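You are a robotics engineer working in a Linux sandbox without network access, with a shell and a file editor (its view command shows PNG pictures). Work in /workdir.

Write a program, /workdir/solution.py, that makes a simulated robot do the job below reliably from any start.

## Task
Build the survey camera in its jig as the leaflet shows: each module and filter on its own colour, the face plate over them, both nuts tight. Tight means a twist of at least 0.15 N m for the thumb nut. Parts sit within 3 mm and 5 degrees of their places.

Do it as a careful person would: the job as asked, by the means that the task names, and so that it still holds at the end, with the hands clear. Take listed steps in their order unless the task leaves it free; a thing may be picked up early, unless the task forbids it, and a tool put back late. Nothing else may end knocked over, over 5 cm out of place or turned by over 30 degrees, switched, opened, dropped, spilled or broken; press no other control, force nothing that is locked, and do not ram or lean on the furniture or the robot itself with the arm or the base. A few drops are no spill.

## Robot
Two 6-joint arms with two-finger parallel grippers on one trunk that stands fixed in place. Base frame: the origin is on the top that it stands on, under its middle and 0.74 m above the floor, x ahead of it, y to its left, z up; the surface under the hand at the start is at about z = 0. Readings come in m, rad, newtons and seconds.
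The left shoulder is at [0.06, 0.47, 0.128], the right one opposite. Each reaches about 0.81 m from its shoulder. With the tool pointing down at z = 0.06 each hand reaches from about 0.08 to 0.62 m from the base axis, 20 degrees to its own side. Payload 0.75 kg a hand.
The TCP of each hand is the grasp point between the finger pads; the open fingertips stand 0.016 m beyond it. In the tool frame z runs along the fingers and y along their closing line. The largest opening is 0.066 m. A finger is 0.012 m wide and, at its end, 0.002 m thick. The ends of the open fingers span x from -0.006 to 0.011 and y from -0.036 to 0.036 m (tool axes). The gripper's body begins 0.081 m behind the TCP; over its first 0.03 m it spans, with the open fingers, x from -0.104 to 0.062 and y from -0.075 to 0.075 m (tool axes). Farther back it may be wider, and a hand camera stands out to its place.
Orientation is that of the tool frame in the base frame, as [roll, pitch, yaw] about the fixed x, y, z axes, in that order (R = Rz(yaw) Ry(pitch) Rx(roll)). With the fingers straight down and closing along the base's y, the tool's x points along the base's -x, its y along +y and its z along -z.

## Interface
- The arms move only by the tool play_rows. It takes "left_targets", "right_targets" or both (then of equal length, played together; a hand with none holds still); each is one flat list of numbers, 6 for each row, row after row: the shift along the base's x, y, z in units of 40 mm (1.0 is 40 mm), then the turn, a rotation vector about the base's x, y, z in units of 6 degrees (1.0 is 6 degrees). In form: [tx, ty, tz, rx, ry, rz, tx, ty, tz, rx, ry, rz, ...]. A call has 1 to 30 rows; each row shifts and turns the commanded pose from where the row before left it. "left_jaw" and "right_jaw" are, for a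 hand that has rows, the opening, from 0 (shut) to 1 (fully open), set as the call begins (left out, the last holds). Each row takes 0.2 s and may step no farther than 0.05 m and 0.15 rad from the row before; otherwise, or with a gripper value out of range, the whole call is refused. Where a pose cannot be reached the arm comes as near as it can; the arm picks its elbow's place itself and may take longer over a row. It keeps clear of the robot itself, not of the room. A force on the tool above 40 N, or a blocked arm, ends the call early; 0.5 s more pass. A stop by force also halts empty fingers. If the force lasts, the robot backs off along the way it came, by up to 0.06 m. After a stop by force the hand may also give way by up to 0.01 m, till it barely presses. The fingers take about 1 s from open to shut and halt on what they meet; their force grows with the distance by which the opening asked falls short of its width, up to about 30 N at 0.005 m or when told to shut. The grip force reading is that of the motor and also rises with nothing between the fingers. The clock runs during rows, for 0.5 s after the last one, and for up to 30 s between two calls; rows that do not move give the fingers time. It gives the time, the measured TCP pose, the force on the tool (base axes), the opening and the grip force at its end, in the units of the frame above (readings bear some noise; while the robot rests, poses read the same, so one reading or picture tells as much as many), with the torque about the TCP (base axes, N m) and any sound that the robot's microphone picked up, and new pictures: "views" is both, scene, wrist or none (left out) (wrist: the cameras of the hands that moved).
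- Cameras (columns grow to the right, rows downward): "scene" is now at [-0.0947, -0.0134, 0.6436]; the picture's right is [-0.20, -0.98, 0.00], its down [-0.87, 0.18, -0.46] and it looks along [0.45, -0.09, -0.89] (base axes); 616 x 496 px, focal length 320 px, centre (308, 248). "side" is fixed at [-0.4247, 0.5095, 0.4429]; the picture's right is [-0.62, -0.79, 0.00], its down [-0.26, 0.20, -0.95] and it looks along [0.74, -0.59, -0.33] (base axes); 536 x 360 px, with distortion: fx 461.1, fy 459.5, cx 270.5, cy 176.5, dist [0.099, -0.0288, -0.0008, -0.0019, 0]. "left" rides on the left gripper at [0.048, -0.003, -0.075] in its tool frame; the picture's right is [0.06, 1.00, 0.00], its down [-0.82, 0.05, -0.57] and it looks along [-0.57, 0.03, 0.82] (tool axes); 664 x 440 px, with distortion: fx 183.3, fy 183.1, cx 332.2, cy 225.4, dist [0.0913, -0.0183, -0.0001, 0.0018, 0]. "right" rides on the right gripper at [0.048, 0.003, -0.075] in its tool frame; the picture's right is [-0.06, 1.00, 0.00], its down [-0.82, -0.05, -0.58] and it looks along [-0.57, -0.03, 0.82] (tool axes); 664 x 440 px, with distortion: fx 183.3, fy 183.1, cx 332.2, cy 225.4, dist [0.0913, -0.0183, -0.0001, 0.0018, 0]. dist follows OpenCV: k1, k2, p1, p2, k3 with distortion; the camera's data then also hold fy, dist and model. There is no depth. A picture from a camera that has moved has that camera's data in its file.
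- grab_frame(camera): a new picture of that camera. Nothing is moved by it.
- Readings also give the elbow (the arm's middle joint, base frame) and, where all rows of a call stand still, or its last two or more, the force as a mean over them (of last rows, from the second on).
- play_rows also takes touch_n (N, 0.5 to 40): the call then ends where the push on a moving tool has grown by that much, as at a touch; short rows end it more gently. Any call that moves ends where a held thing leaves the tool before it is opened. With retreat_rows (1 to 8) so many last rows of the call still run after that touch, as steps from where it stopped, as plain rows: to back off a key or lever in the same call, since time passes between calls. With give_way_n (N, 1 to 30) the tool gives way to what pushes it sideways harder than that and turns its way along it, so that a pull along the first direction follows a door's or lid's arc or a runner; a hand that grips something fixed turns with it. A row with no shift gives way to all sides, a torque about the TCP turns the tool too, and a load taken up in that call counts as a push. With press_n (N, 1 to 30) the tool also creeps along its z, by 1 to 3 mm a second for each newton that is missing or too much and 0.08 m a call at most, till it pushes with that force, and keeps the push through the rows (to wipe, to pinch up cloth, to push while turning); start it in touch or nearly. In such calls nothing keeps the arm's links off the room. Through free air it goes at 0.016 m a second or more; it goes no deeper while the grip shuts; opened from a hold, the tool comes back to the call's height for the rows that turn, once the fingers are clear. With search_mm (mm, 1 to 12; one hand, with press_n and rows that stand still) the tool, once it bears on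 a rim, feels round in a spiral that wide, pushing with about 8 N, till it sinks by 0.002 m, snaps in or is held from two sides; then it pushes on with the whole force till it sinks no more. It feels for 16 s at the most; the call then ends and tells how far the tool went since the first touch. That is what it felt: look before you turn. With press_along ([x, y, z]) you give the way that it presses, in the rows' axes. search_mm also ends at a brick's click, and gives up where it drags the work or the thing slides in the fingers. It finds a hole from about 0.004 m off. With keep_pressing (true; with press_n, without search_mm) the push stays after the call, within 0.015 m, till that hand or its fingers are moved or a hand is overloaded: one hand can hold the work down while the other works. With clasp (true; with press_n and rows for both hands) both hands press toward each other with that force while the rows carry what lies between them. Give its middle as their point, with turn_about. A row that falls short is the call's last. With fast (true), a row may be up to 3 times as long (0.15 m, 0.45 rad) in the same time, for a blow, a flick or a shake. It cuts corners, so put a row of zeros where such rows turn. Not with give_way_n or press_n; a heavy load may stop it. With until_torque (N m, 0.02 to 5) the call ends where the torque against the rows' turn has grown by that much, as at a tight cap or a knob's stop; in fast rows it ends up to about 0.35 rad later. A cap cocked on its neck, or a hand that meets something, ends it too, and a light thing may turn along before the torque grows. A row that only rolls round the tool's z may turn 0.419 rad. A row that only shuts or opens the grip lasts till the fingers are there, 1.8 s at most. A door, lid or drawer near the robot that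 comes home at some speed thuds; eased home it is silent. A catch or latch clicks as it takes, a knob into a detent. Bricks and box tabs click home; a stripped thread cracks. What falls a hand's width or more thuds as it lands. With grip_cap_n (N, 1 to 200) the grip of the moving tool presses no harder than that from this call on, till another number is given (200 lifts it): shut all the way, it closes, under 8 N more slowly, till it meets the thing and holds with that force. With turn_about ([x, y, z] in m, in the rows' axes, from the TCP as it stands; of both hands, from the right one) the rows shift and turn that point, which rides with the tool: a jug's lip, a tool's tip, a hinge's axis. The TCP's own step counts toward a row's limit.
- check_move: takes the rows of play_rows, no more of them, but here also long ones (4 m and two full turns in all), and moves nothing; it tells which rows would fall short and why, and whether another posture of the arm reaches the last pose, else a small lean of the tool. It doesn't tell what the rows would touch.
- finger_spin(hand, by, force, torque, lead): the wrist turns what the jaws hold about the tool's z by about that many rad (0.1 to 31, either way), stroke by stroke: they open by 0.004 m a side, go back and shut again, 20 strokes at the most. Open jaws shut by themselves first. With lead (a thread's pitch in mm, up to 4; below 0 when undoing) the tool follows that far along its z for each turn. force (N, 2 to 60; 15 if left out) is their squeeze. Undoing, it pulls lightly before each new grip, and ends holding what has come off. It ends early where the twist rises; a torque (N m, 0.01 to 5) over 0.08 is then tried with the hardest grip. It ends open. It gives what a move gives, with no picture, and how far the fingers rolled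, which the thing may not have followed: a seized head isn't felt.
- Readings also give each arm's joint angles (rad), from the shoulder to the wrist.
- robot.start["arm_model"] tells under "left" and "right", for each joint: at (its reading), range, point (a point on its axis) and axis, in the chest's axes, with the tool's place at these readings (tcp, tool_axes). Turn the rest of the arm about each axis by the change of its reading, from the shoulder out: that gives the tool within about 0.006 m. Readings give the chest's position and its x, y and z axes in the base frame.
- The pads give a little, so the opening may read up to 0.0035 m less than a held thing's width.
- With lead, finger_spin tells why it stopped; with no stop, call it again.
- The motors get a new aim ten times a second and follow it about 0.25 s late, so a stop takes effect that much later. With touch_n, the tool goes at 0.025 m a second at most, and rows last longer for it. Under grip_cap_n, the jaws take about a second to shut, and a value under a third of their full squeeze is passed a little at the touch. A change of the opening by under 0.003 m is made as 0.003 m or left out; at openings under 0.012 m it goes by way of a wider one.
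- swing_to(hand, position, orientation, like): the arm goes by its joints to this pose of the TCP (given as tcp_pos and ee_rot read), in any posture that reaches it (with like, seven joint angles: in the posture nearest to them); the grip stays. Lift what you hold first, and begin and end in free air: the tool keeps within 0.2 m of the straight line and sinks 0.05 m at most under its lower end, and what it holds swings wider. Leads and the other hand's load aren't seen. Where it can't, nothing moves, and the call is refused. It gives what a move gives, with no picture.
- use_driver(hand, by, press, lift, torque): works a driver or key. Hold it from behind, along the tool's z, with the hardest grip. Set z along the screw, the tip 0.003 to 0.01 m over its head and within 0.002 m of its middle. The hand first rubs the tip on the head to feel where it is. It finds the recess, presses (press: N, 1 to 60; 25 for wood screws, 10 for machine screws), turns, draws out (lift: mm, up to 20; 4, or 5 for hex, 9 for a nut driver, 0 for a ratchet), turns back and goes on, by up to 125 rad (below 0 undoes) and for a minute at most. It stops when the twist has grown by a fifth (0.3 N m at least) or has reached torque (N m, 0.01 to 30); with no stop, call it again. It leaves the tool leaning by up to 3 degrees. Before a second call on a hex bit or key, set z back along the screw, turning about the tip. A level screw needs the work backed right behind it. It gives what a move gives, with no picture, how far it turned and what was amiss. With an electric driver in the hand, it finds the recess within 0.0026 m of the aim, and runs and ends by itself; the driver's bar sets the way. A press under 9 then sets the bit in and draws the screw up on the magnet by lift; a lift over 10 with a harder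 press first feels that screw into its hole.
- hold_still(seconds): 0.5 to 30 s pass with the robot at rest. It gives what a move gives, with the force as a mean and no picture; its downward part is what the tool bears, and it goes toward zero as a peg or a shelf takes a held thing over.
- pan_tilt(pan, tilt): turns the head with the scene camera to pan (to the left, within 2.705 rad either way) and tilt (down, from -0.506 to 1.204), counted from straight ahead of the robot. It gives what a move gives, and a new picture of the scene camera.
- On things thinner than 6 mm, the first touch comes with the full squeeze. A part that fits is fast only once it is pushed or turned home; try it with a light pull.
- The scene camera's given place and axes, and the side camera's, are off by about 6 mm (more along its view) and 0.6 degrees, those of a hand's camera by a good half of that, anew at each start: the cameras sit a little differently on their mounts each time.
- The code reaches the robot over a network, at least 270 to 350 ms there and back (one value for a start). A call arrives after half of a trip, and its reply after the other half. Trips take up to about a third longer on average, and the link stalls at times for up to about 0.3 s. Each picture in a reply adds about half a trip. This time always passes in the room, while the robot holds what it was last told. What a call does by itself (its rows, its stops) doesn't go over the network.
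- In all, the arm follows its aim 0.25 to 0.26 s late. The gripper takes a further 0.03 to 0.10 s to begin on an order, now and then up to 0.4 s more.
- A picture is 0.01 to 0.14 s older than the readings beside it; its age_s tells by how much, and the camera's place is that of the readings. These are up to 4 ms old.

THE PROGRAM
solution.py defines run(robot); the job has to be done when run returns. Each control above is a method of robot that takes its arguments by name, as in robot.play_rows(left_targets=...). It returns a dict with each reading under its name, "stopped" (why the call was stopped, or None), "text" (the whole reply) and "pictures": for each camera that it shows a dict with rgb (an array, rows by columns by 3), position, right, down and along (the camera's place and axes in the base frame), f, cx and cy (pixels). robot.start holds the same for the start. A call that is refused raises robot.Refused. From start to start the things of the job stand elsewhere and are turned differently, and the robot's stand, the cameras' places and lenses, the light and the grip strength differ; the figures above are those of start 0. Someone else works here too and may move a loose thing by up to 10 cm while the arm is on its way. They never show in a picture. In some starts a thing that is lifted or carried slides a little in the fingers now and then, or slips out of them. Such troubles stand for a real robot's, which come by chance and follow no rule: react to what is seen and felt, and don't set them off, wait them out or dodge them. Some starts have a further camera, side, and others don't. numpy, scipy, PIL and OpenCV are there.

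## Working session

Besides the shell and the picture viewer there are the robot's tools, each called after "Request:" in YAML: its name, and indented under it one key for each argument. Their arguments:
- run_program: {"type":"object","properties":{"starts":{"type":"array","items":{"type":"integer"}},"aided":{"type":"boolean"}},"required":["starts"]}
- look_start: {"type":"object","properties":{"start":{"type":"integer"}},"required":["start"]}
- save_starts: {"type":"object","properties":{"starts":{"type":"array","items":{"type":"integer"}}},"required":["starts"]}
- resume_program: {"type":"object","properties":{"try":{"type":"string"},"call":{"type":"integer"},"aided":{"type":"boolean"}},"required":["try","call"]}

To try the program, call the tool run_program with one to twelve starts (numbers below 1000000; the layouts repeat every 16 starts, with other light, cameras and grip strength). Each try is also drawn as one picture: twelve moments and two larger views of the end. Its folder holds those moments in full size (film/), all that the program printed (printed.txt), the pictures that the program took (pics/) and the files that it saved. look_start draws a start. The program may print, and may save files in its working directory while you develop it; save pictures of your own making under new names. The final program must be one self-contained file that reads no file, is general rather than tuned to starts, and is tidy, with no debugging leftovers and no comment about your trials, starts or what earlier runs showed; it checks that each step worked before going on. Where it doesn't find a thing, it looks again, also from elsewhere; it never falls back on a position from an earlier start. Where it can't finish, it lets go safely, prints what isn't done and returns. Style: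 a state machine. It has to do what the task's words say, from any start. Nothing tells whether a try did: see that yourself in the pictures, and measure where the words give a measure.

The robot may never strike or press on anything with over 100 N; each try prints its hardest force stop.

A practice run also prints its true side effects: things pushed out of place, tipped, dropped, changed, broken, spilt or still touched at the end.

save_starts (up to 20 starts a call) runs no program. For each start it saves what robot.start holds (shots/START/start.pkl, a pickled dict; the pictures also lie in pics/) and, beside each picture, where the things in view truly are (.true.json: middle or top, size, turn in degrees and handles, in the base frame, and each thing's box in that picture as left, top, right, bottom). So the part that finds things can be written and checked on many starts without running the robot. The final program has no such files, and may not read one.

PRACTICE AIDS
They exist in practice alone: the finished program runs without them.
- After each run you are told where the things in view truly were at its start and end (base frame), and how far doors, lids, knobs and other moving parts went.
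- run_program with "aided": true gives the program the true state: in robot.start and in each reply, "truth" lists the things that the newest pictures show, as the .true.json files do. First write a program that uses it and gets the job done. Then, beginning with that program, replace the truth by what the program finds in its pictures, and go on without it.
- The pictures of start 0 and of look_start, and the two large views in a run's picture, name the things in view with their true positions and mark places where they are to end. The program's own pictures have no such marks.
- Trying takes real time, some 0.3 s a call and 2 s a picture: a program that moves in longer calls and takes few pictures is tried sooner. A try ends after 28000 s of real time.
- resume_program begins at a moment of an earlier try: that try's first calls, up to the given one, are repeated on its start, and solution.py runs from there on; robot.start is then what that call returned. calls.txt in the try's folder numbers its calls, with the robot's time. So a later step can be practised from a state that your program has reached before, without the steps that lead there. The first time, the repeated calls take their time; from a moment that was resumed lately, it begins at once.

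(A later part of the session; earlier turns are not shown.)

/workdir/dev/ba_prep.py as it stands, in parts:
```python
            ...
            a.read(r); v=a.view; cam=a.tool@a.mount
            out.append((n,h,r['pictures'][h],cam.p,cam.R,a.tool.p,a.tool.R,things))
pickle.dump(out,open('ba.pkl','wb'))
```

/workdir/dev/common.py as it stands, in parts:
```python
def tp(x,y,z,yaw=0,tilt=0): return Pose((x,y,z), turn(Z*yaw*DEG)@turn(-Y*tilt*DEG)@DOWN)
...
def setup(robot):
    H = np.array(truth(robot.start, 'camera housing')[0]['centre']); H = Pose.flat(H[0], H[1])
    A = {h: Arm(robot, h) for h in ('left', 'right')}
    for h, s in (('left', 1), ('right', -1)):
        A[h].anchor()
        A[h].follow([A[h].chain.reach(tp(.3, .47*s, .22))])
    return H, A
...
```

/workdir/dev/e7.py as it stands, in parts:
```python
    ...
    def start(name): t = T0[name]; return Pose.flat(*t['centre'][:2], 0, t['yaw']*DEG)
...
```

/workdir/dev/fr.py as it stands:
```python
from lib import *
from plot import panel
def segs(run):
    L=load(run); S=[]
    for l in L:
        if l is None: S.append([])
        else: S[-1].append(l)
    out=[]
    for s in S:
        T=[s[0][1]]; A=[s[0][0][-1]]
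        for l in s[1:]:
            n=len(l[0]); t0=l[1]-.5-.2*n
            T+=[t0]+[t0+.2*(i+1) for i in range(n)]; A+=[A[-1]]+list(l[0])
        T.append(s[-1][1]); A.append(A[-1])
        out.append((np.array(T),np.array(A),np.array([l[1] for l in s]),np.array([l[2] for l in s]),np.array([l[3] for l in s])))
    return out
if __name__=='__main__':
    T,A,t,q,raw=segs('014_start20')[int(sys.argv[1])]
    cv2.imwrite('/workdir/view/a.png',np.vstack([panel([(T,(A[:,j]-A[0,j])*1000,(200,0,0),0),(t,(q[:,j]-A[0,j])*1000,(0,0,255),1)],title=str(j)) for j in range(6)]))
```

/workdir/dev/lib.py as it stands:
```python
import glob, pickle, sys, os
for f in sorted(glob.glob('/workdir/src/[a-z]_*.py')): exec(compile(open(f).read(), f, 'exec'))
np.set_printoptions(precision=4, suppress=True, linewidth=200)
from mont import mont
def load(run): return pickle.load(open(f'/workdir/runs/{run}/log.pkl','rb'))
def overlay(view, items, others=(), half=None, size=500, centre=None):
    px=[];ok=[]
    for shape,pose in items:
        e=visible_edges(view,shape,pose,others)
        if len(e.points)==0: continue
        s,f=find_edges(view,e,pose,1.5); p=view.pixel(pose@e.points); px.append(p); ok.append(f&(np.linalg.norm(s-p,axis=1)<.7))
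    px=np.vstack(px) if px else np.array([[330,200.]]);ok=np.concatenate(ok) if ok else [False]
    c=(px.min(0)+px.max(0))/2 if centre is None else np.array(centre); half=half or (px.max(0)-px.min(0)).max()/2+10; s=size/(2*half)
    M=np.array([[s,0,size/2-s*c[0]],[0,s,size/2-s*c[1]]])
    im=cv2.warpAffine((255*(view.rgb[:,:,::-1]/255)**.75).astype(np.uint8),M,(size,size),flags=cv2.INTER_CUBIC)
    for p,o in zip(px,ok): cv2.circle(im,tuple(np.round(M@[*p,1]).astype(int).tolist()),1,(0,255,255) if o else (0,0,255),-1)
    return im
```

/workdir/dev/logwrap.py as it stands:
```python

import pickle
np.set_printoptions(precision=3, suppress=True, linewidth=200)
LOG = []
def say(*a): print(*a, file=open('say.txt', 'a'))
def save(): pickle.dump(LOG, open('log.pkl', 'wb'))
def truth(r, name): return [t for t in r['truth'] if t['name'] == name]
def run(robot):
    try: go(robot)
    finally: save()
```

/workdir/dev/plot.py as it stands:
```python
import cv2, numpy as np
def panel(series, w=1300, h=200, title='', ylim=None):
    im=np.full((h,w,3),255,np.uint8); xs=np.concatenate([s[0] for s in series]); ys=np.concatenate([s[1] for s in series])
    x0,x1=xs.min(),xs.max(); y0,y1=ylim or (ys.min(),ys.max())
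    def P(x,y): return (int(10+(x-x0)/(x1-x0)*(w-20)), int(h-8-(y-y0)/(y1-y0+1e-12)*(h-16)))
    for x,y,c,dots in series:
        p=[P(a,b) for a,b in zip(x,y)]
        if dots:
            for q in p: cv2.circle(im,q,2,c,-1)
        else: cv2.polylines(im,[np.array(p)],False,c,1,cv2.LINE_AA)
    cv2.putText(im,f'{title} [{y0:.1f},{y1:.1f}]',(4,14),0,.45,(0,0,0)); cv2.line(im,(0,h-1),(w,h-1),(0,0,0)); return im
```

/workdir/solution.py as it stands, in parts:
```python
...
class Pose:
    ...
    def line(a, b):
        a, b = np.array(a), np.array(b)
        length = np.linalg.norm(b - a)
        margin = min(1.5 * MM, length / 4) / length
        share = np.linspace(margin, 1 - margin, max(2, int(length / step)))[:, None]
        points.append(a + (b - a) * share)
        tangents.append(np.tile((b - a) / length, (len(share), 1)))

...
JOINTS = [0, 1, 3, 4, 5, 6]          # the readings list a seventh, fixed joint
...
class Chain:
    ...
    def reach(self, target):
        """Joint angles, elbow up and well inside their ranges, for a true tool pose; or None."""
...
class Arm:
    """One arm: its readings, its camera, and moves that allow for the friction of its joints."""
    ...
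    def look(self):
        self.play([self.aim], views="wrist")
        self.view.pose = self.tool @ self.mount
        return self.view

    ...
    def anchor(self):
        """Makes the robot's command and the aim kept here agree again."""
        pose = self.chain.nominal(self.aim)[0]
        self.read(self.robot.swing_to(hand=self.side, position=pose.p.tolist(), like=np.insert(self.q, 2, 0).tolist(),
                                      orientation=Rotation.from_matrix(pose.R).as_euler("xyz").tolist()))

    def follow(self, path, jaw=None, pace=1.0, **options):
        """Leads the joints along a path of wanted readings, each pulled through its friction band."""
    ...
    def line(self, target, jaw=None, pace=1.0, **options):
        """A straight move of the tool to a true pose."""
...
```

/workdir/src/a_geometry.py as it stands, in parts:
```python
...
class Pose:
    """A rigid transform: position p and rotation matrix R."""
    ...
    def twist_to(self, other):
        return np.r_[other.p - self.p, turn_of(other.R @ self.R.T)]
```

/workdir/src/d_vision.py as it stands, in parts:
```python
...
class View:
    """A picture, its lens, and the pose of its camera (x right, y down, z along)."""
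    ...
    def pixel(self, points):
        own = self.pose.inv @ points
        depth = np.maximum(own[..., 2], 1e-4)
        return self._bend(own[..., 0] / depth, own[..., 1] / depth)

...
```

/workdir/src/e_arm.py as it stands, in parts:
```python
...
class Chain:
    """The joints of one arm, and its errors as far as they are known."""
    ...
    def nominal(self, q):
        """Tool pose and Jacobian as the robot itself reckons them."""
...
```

View /workdir/view/a.png

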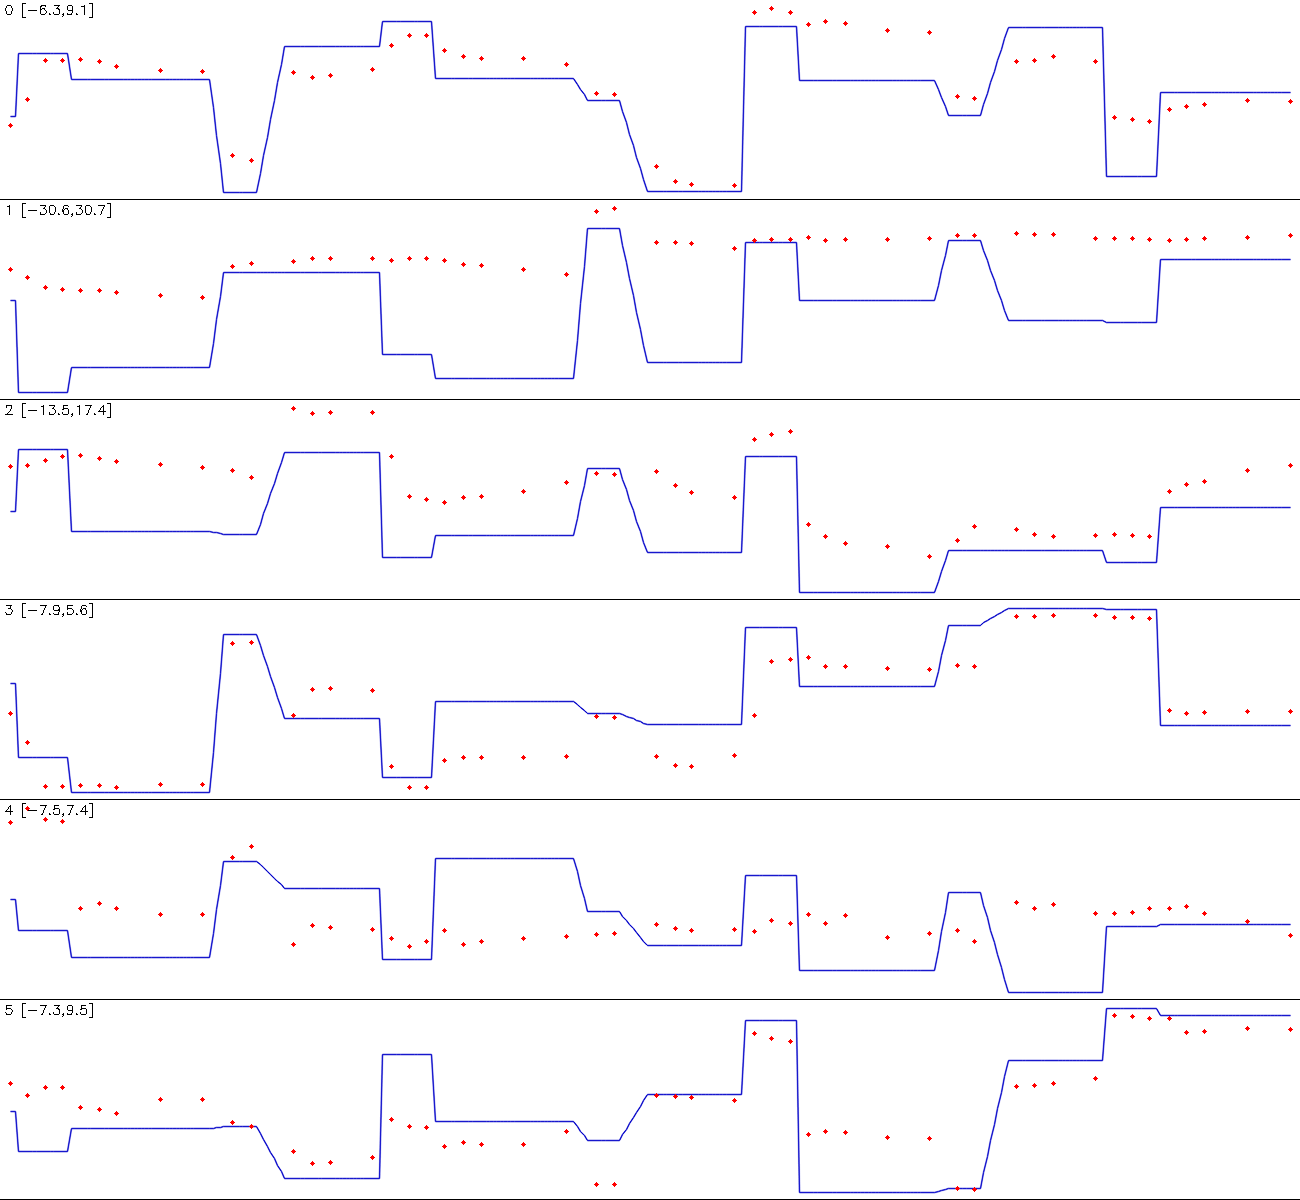

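```bash
cd /workdir && cat > dev/e11.py <<'EOF'
def go(robot):
    H, A = setup(robot); a = A['left']; E = np.eye(6)
    def play(aims):
        a.play(aims); LOG.append((np.array(aims), a.reply['time'], a.q.copy(), np.array(a.reply['left_joint angles'])[JOINTS], a.reply['left_wrist_force'], a.reply['left_torque']))
    a.follow([a.chain.reach(tp(.28, .1, .13, -60))]); LOG.append(None); c = a.aim.copy(); play([c])
    d = np.array([15, -60, 25, 15, 15, 15])*1e-3
    for k in range(5):
        play([c+d]*3); play([c+d*(1-(i+1)/6) for i in range(6)]); play([c])
    for j, step in ((4, 2e-3), (3, 2e-3), (0, 1.5e-3), (2, 2.5e-3), (1, 5e-3)):
        LOG.append(None); play([c])
        for i in list(range(1, 9))+list(range(7, -9, -1))+[-5, -2, 0]: play([c+E[j]*step*i])
EOF
cat src/[a-e]_*.py dev/logwrap.py dev/common.py dev/e11.py > solution.py && python3 -m py_compile solution.py
```

```text
(no output)
```

Request:
run_program:
  starts: [20]
  aided: true

```text
start 20: the program ran to its end; ended at 184 s after 161 calls; force stops 0; side effects: none; picture: runs/017_start20/film.png
truly, at the start (base frame, m): blue camera module middle [0.136, 0.086, 0.02], turned -6.0 degrees; blue lens filter middle [0.402, -0.002, 0.009], turned 34.0 degrees; green camera module middle [0.237, 0.265, 0.02], turned -104.0 degrees; green lens filter middle [0.458, -0.156, 0.009], turned 167.0 degrees; red camera module middle [0.321, 0.255, 0.02], turned 106.0 degrees; red lens filter middle [0.441, 0.071, 0.009], turned -166.0 degrees; purple camera module middle [0.233, 0.421, 0.02], turned -101.0 degrees; purple lens filter middle [0.311, -0.143, 0.009], turned 89.0 degrees; face plate middle [0.253, -0.362, 0.013], turned 11.0 degrees; thumb nut middle [0.284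, 0.202, 0.011], turned 61.0 degrees; thumb nut middle [0.158, 0.188, 0.011], turned 167.0 degrees; camera housing middle [0.288, 0.02, 0.032], turned -90.0 degrees; leaflet middle [0.626, -0.002, 0.133], turned -84.0 degrees; torch middle [0.663, 0.54, 0.022], turned -94.0 degrees
truly, at the end (base frame, m): blue camera module middle [0.136, 0.086, 0.02], turned -6.0 degrees; blue lens filter middle [0.402, -0.002, 0.009], turned 34.0 degrees; green camera module middle [0.237, 0.265, 0.02], turned -104.0 degrees; green lens filter middle [0.458, -0.156, 0.009], turned 167.0 degrees; red camera module middle [0.321, 0.255, 0.02], turned 106.0 degrees; red lens filter middle [0.441, 0.071, 0.009], turned -166.0 degrees; purple camera module middle [0.233, 0.421, 0.02], turned -101.0 degrees; purple lens filter middle [0.311, -0.143, 0.009], turned 89.0 degrees; face plate middle [0.253, -0.362, 0.013], turned 11.0 degrees; thumb nut middle [0.284, 0.202, 0.011], turned 61.0 degrees; thumb nut middle [0.158, 0.188, 0.011], turned 167.0 degrees; camera housing middle [0.288, 0.02, 0.032], turned -90.0 degrees; leaflet middle [0.626, -0.002, 0.133], turned -84.0 degrees; tablet computer middle [0.663, -0.5, 0.004], turned -86.0 degrees
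```

```bash
cd /workdir/dev && cat > fr3.py <<'EOF'
from fr import *
S=segs('017_start20')
T,A,t,q,raw=S[0]; print(((q-A[0])*1000).round(1)[2::3]); print(((q-A[0])*1000).round(1)[3::3])
T=np.concatenate([s[0] for s in S[1:]]);A=np.concatenate([s[1] for s in S[1:]]);t=np.concatenate([s[2] for s in S[1:]]);q=np.concatenate([s[3] for s in S[1:]])
cv2.imwrite('/workdir/view/a.png',np.vstack([panel([(T,(A[:,j]-A[0,j])*1000,(200,0,0),0),(t,(q[:,j]-A[0,j])*1000,(0,0,255),1)],title=str(j)) for j in range(6)]))
EOF
python3 fr3.py
```

```text
[[ 3.3  1.5 16.7  5.1  1.1  4.8]
 [ 3.1  2.6 13.8 -1.8  2.4  7.9]
 [ 2.8  2.1 13.2  2.1  3.3  1.7]
 [ 4.7  3.4 15.2  5.3  2.3  3.8]
 [ 5.   2.2 15.8 -1.8  3.4  3.7]]
[[ 3.1  2.  16.2  5.   0.3  4.7]
 [ 2.7  3.5 12.5 -1.7  2.5  7. ]
 [ 2.7  2.8 12.5  2.   3.1  1.6]
 [ 4.5  3.7 14.6  5.2  2.3  3.7]
 [ 4.8  2.1 15.5 -1.8  2.2  3.7]]
```

View /workdir/view/a.png

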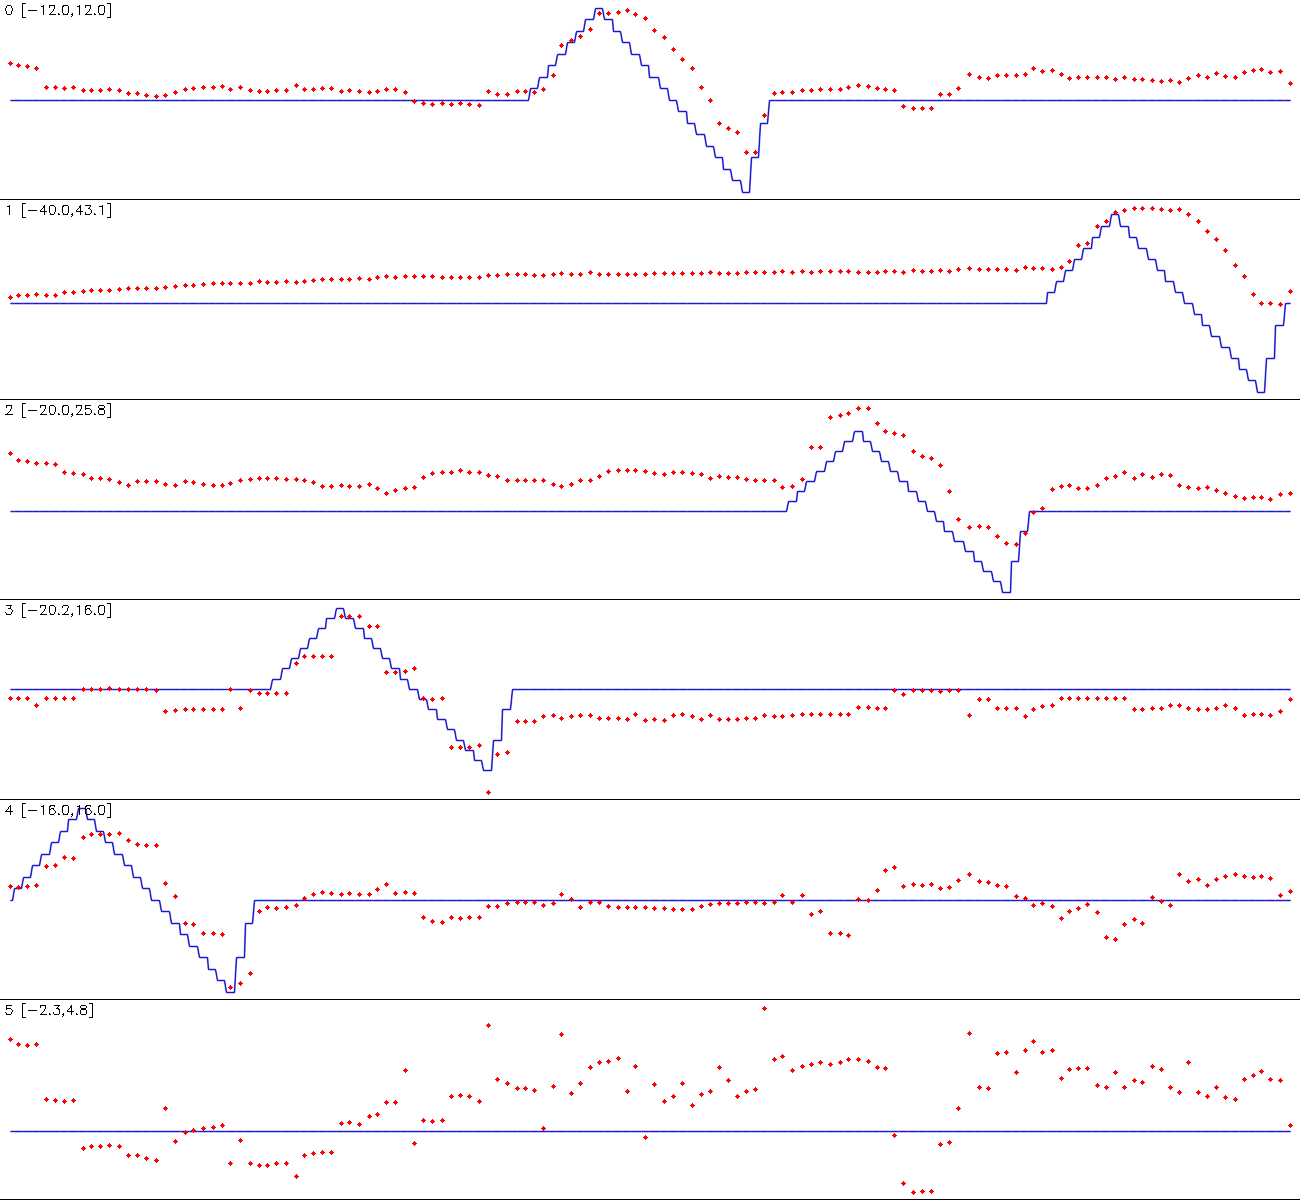

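```bash
cd /workdir/dev && cat > fr3.py <<'EOF'
from fr import *
S=segs('017_start20')
T,A,t,q,raw=S[0]; print(((raw-A[0])*1000).round(1)[2::3])
T,A,t,q,raw=[np.concatenate([s[k] for s in S[1:]]) for k in range(5)]
print((q-raw).std(0)*1000)
st=pickle.load(open('/workdir/shots/4/start.pkl','rb')); ch=Chain(st,'left')
ca=np.array([np.interp(t,T,A[:,j]) for j in range(6)]).T
P0=ch.nominal(A[0])[0]
def tw(Q): return np.array([P0.twist_to(ch.nominal(x)[0]) for x in Q])*1000
a,b,c=tw(ca),tw(q),tw(raw)
cv2.imwrite('/workdir/view/a.png',np.vstack([panel([(t,a[:,j],(200,0,0),0),(t,b[:,j],(0,0,255),1),(t,c[:,j],(0,160,0),1)],title='xyzabc'[j]) for j in range(6)]))
EOF
python3 fr3.py
```

```text
[[ 3.3  1.  17.3  4.6  1.   6. ]
 [ 3.3  1.  13.3 -1.4  3.   8. ]
 [ 3.3  1.  13.3  1.6  4.   2. ]
 [ 4.3  3.  15.3  4.6  3.   4. ]
 [ 4.3  1.  15.3 -1.4  3.   4. ]]
[0.4098 0.5807 0.482  0.525  0.5147 0.6195]
```

View /workdir/view/a.png

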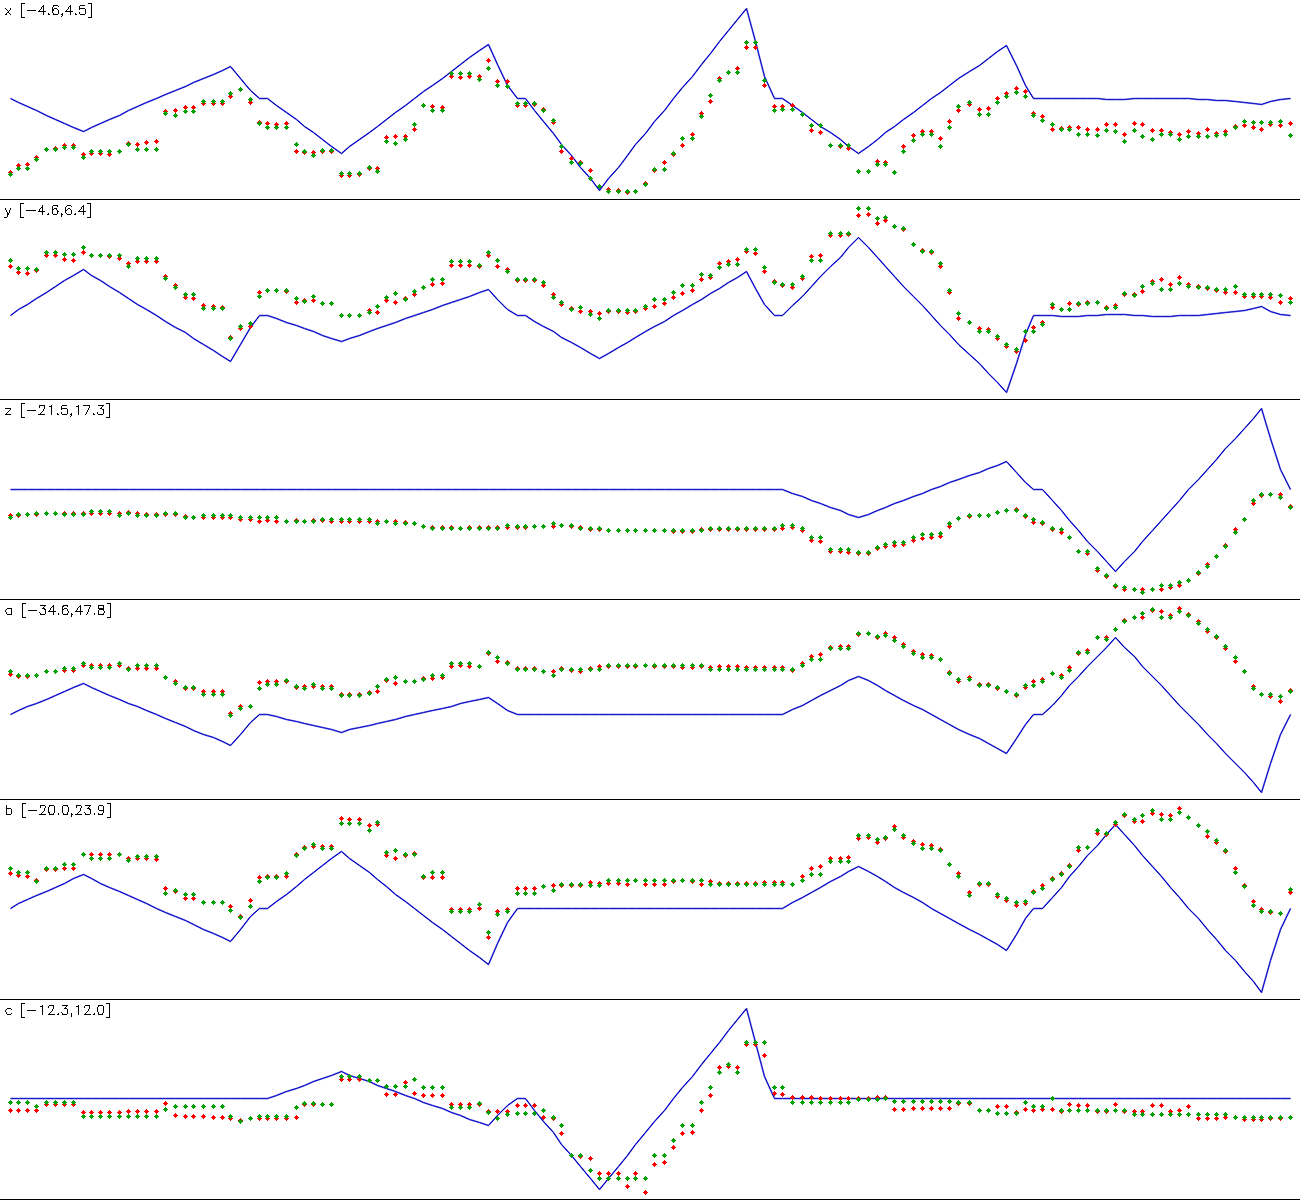

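```bash
cd /workdir && cat > dev/e11.py <<'EOF'
def go(robot):
    H, A = setup(robot); a = A['left']; E = np.eye(6)
    def play(aims):
        a.play(aims); LOG.append((np.array(aims), a.reply['time'], a.q.copy(), np.array(a.reply['left_joint angles'])[JOINTS], a.reply['left_wrist_force'], a.reply['left_torque']))
    a.follow([a.chain.reach(tp(.28, .1, .13, -60))]); LOG.append(None); c = a.aim.copy(); play([c])
    d = np.array([15, -60, 25, 15, 15, 15])*1e-3
    def wig(q, w=.03): return [q+E[5]*w, q-E[5]*w, q]
    for k in range(6):
        play([c+d]*3); play([c+d*(1-(i+1)/6) for i in range(6)]+wig(c)); play([c])
    for j, step in ((4, 2e-3), (3, 2e-3), (2, 2.5e-3)):
        LOG.append(None); play([c])
        for i in list(range(1, 9))+list(range(7, -9, -1))+[-5, -2, 0]: play(wig(c+E[j]*step*i))
    LOG.append(None)
    for k in range(14): play([c+E[5]*.03*(k % 2)])
EOF
cat src/[a-e]_*.py dev/logwrap.py dev/common.py dev/e11.py > solution.py && python3 -m py_compile solution.py
```

```text
(no output)
```

Request:
run_program:
  starts: [20]
  aided: true

```text
start 20: the program ran to its end; ended at 180 s after 122 calls; force stops 0; side effects: none; picture: runs/018_start20/film.png
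truly, at the start (base frame, m): blue camera module middle [0.136, 0.086, 0.02], turned -6.0 degrees; blue lens filter middle [0.402, -0.002, 0.009], turned 34.0 degrees; green camera module middle [0.237, 0.265, 0.02], turned -104.0 degrees; green lens filter middle [0.458, -0.156, 0.009], turned 167.0 degrees; red camera module middle [0.321, 0.255, 0.02], turned 106.0 degrees; red lens filter middle [0.441, 0.071, 0.009], turned -166.0 degrees; purple camera module middle [0.233, 0.421, 0.02], turned -101.0 degrees; purple lens filter middle [0.311, -0.143, 0.009], turned 89.0 degrees; face plate middle [0.253, -0.362, 0.013], turned 11.0 degrees; thumb nut middle [0.284, 0.202, 0.011], turned 61.0 degrees; thumb nut middle [0.158, 0.188, 0.011], turned 167.0 degrees; camera housing middle [0.288, 0.02, 0.032], turned -90.0 degrees; leaflet middle [0.626, -0.002, 0.133], turned -84.0 degrees; torch middle [0.663, 0.54, 0.022], turned -94.0 degrees
truly, at the end (base frame, m): blue camera module middle [0.136, 0.086, 0.02], turned -6.0 degrees; blue lens filter middle [0.402, -0.002, 0.009], turned 34.0 degrees; green camera module middle [0.237, 0.265, 0.02], turned -104.0 degrees; green lens filter middle [0.458, -0.156, 0.009], turned 167.0 degrees; red camera module middle [0.321, 0.255, 0.02], turned 106.0 degrees; red lens filter middle [0.441, 0.071, 0.009], turned -166.0 degrees; purple camera module middle [0.233, 0.421, 0.02], turned -101.0 degrees; purple lens filter middle [0.311, -0.143, 0.009], turned 89.0 degrees; face plate middle [0.253, -0.362, 0.013], turned 11.0 degrees; thumb nut middle [0.284, 0.202, 0.011], turned 61.0 degrees; thumb nut middle [0.158, 0.188, 0.011], turned 167.0 degrees; camera housing middle [0.288, 0.02, 0.032], turned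 -90.0 degrees; leaflet middle [0.626, -0.002, 0.133], turned -84.0 degrees; tablet computer middle [0.663, -0.5, 0.004], turned -86.0 degrees
```

```bash
cd /workdir/dev && cat > fr3.py <<'EOF'
from fr import *
S=segs('018_start20')
T,A,t,q,raw=S[0]; print(((q-A[0])*1000).round(1)[2::3])
T,A,t,q,raw=[np.concatenate([s[k] for s in S[1:]]) for k in range(5)]
cv2.imwrite('/workdir/view/a.png',np.vstack([panel([(T,(A[:,j]-A[0,j])*1000,(200,0,0),0),(t,(q[:,j]-A[0,j])*1000,(0,0,255),1)],title=str(j)) for j in range(6)]))
EOF
python3 fr3.py
```

```text
[[ 2.2  3.2 12.2  2.1  0.1 -6.3]
 [ 0.6  7.1  6.8  2.1  6.7 -7.9]
 [ 0.4  7.   7.2  2.   4.6 -6.9]
 [ 4.7  5.  11.  -1.9  1.6 -8.7]
 [ 2.7  8.7  5.2 -1.8  4.6 -1.7]
 [ 2.6  8.4  7.3 -3.8  5.  -1.4]]
```

View /workdir/view/a.png

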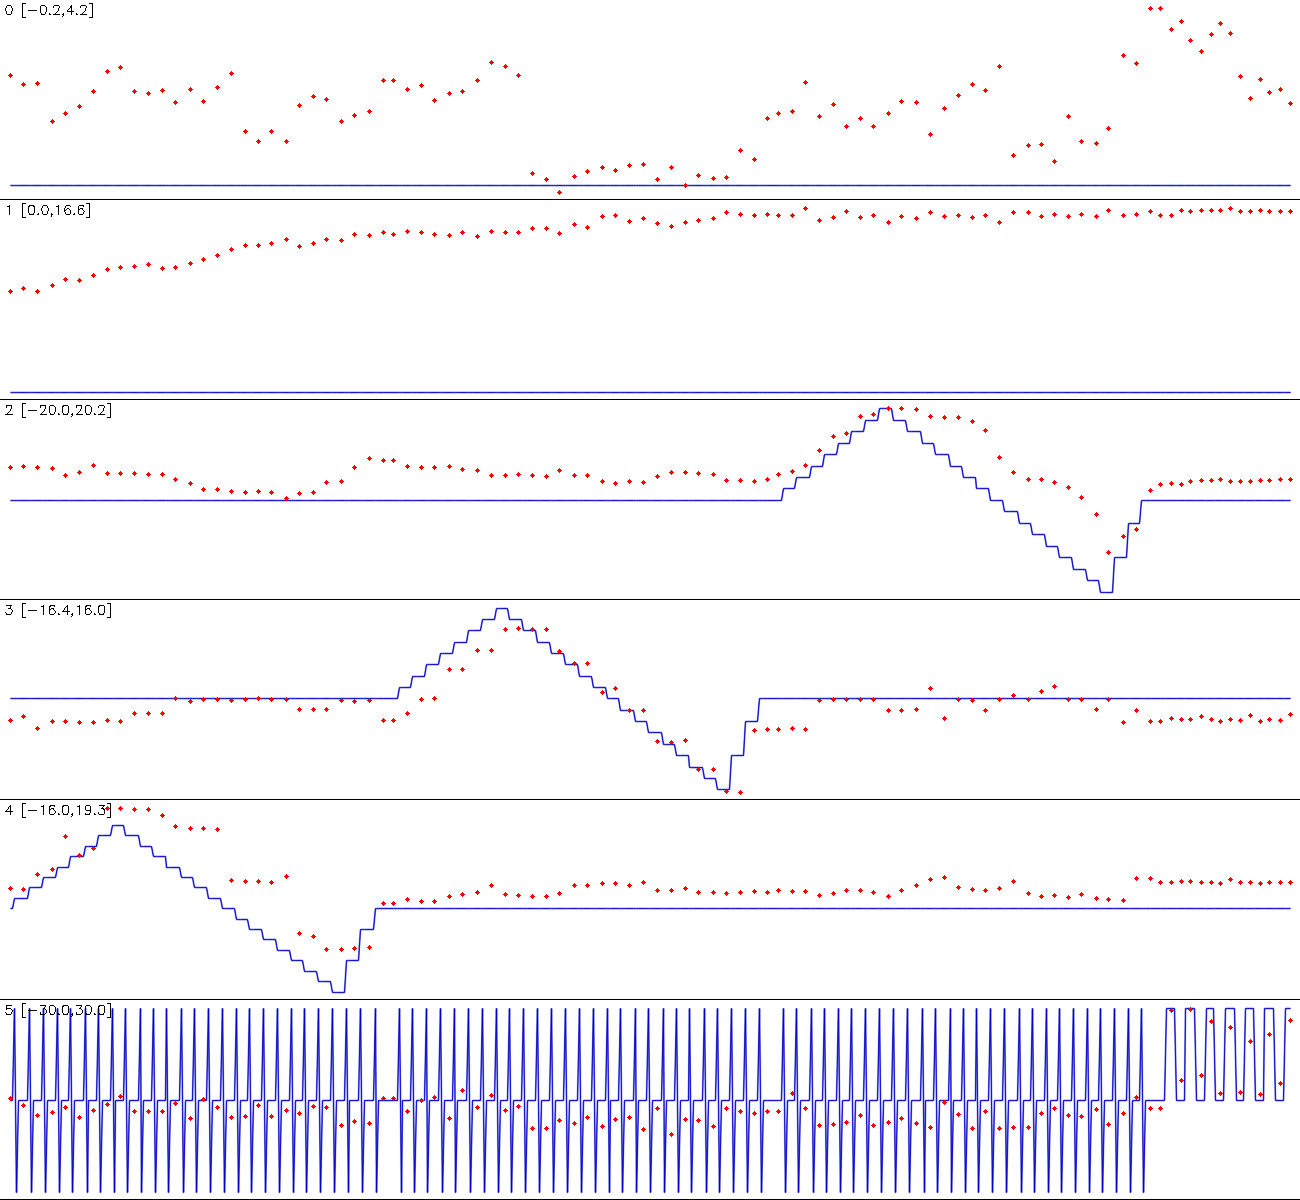

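```bash
cd /workdir/dev && cat > t.py <<'EOF'
from lib import *
L=load('012_start20')
for k,l in enumerate(L): print(k,l[0],l[1],end=' | ')
def vw(l): return View(l[6]['pictures'][l[1]], Pose(l[2],l[3])@Pose(l[4],l[5]))
def crop(v,p,half=40,size=400):
    c=v.pixel(np.array(p)); s=size/(2*half); M=np.array([[s,0,size/2-s*c[0]],[0,s,size/2-s*c[1]]])
    return cv2.warpAffine((255*(v.rgb[:,:,::-1]/255)**.75).astype(np.uint8),M,(size,size),flags=cv2.INTER_CUBIC)
ims=[]
idx=[k for k,l in enumerate(L) if l[0] in('pre','held','after','low')]
for k in idx[16:48]:
    l=L[k]; T=Pose(l[2],l[3]); d={'pre':.055,'held':.014,'low':.02,'after':.055}[l[0]]
    im=crop(vw(l),T@np.array([.003,0,d]),45,260); cv2.putText(im,f'{k} {l[0]}',(3,14),0,.5,(0,255,255)); ims.append(im)
while len(ims)%5: ims.append(0*ims[0])
cv2.imwrite('/workdir/view/a.png',np.vstack([np.hstack(ims[i:i+5]) for i in range(0,len(ims),5)]))
EOF
python3 t.py
```

```text
0 cal left | 1 cal left | 2 cal left | 3 cal left | 4 cal right | 5 cal right | 6 cal right | 7 cal right | 8 pre left | 9 held left | 10 hover left | 11 held left | 12 after left | 13 pre left | 14 held left | 15 hover left | 16 held left | 17 after left | 18 pre left | 19 held left | 20 hover left | 21 held left | 22 after left | 23 pre left | 24 held left | 25 hover left | 26 held left | 27 after left | 28 pre left | 29 held left | 30 hover left | 31 held left | 32 low left | 33 down left | 34 after left | 35 pre right | 36 held right | 37 hover right | 38 held right | 39 low right | 40 down right | 41 after right | 42 pre right | 43 held right | 44 hover right | 45 held right | 46 low right | 47 down right | 48 after right | 49 pre right | 50 held right | 51 hover right | 52 held right | 53 low right | 54 down right | 55 after right | 56 pre right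 | 57 held right | 58 held right | 59 low right | 60 down right | 61 after right | 62 pre left | 63 held left | 64 held left | 65 low left | 66 down left | 67 after left | 68 pre left | 69 held left | 70 held left | 71 low left | 72 down left | 73 after left | 
```

View /workdir/view/a.png

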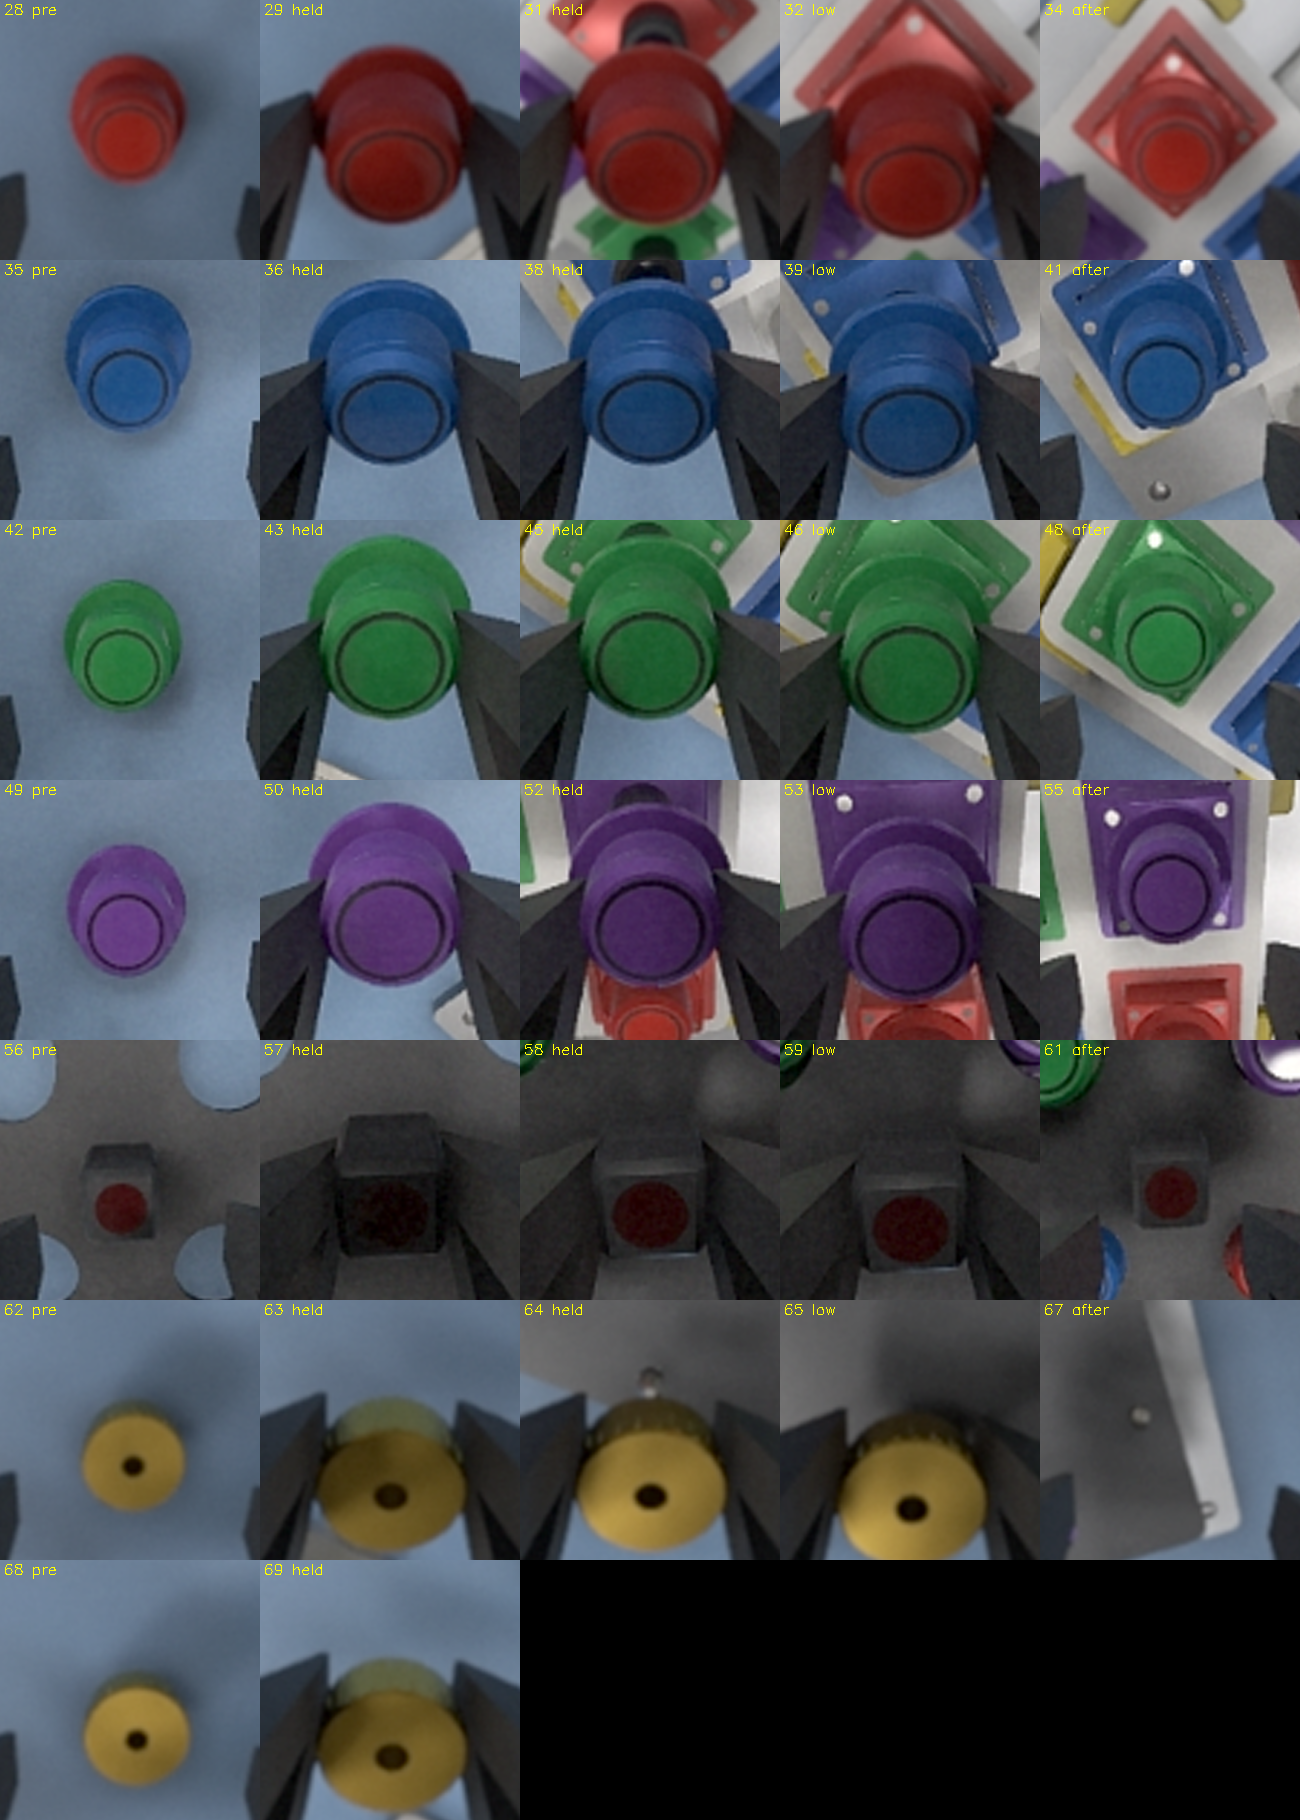

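```bash
cd /workdir && cat > dev/e12.py <<'EOF'
def go(robot):
    A = {h: Arm(robot, h) for h in ('left', 'right')}
    say(robot.start['left_tcp_pos'], robot.start['right_tcp_pos'], robot.start['left_ee_rot'], robot.start['right_ee_rot'])
    for h, s in (('left', 1), ('right', -1)):
        A[h].anchor(); A[h].line(tp(.3, .47*s, .22))
    LOG.append(robot.pan_tilt(pan=0, tilt=1.1)); LOG.append(robot.grab_frame(camera='scene'))
    for h in A: A[h].look(); LOG.append(A[h].reply)
    LOG.append(robot.start)
EOF
cat src/[a-e]_*.py dev/logwrap.py dev/common.py dev/e12.py > solution.py && python3 -m py_compile solution.py
```

```text
(no output)
```

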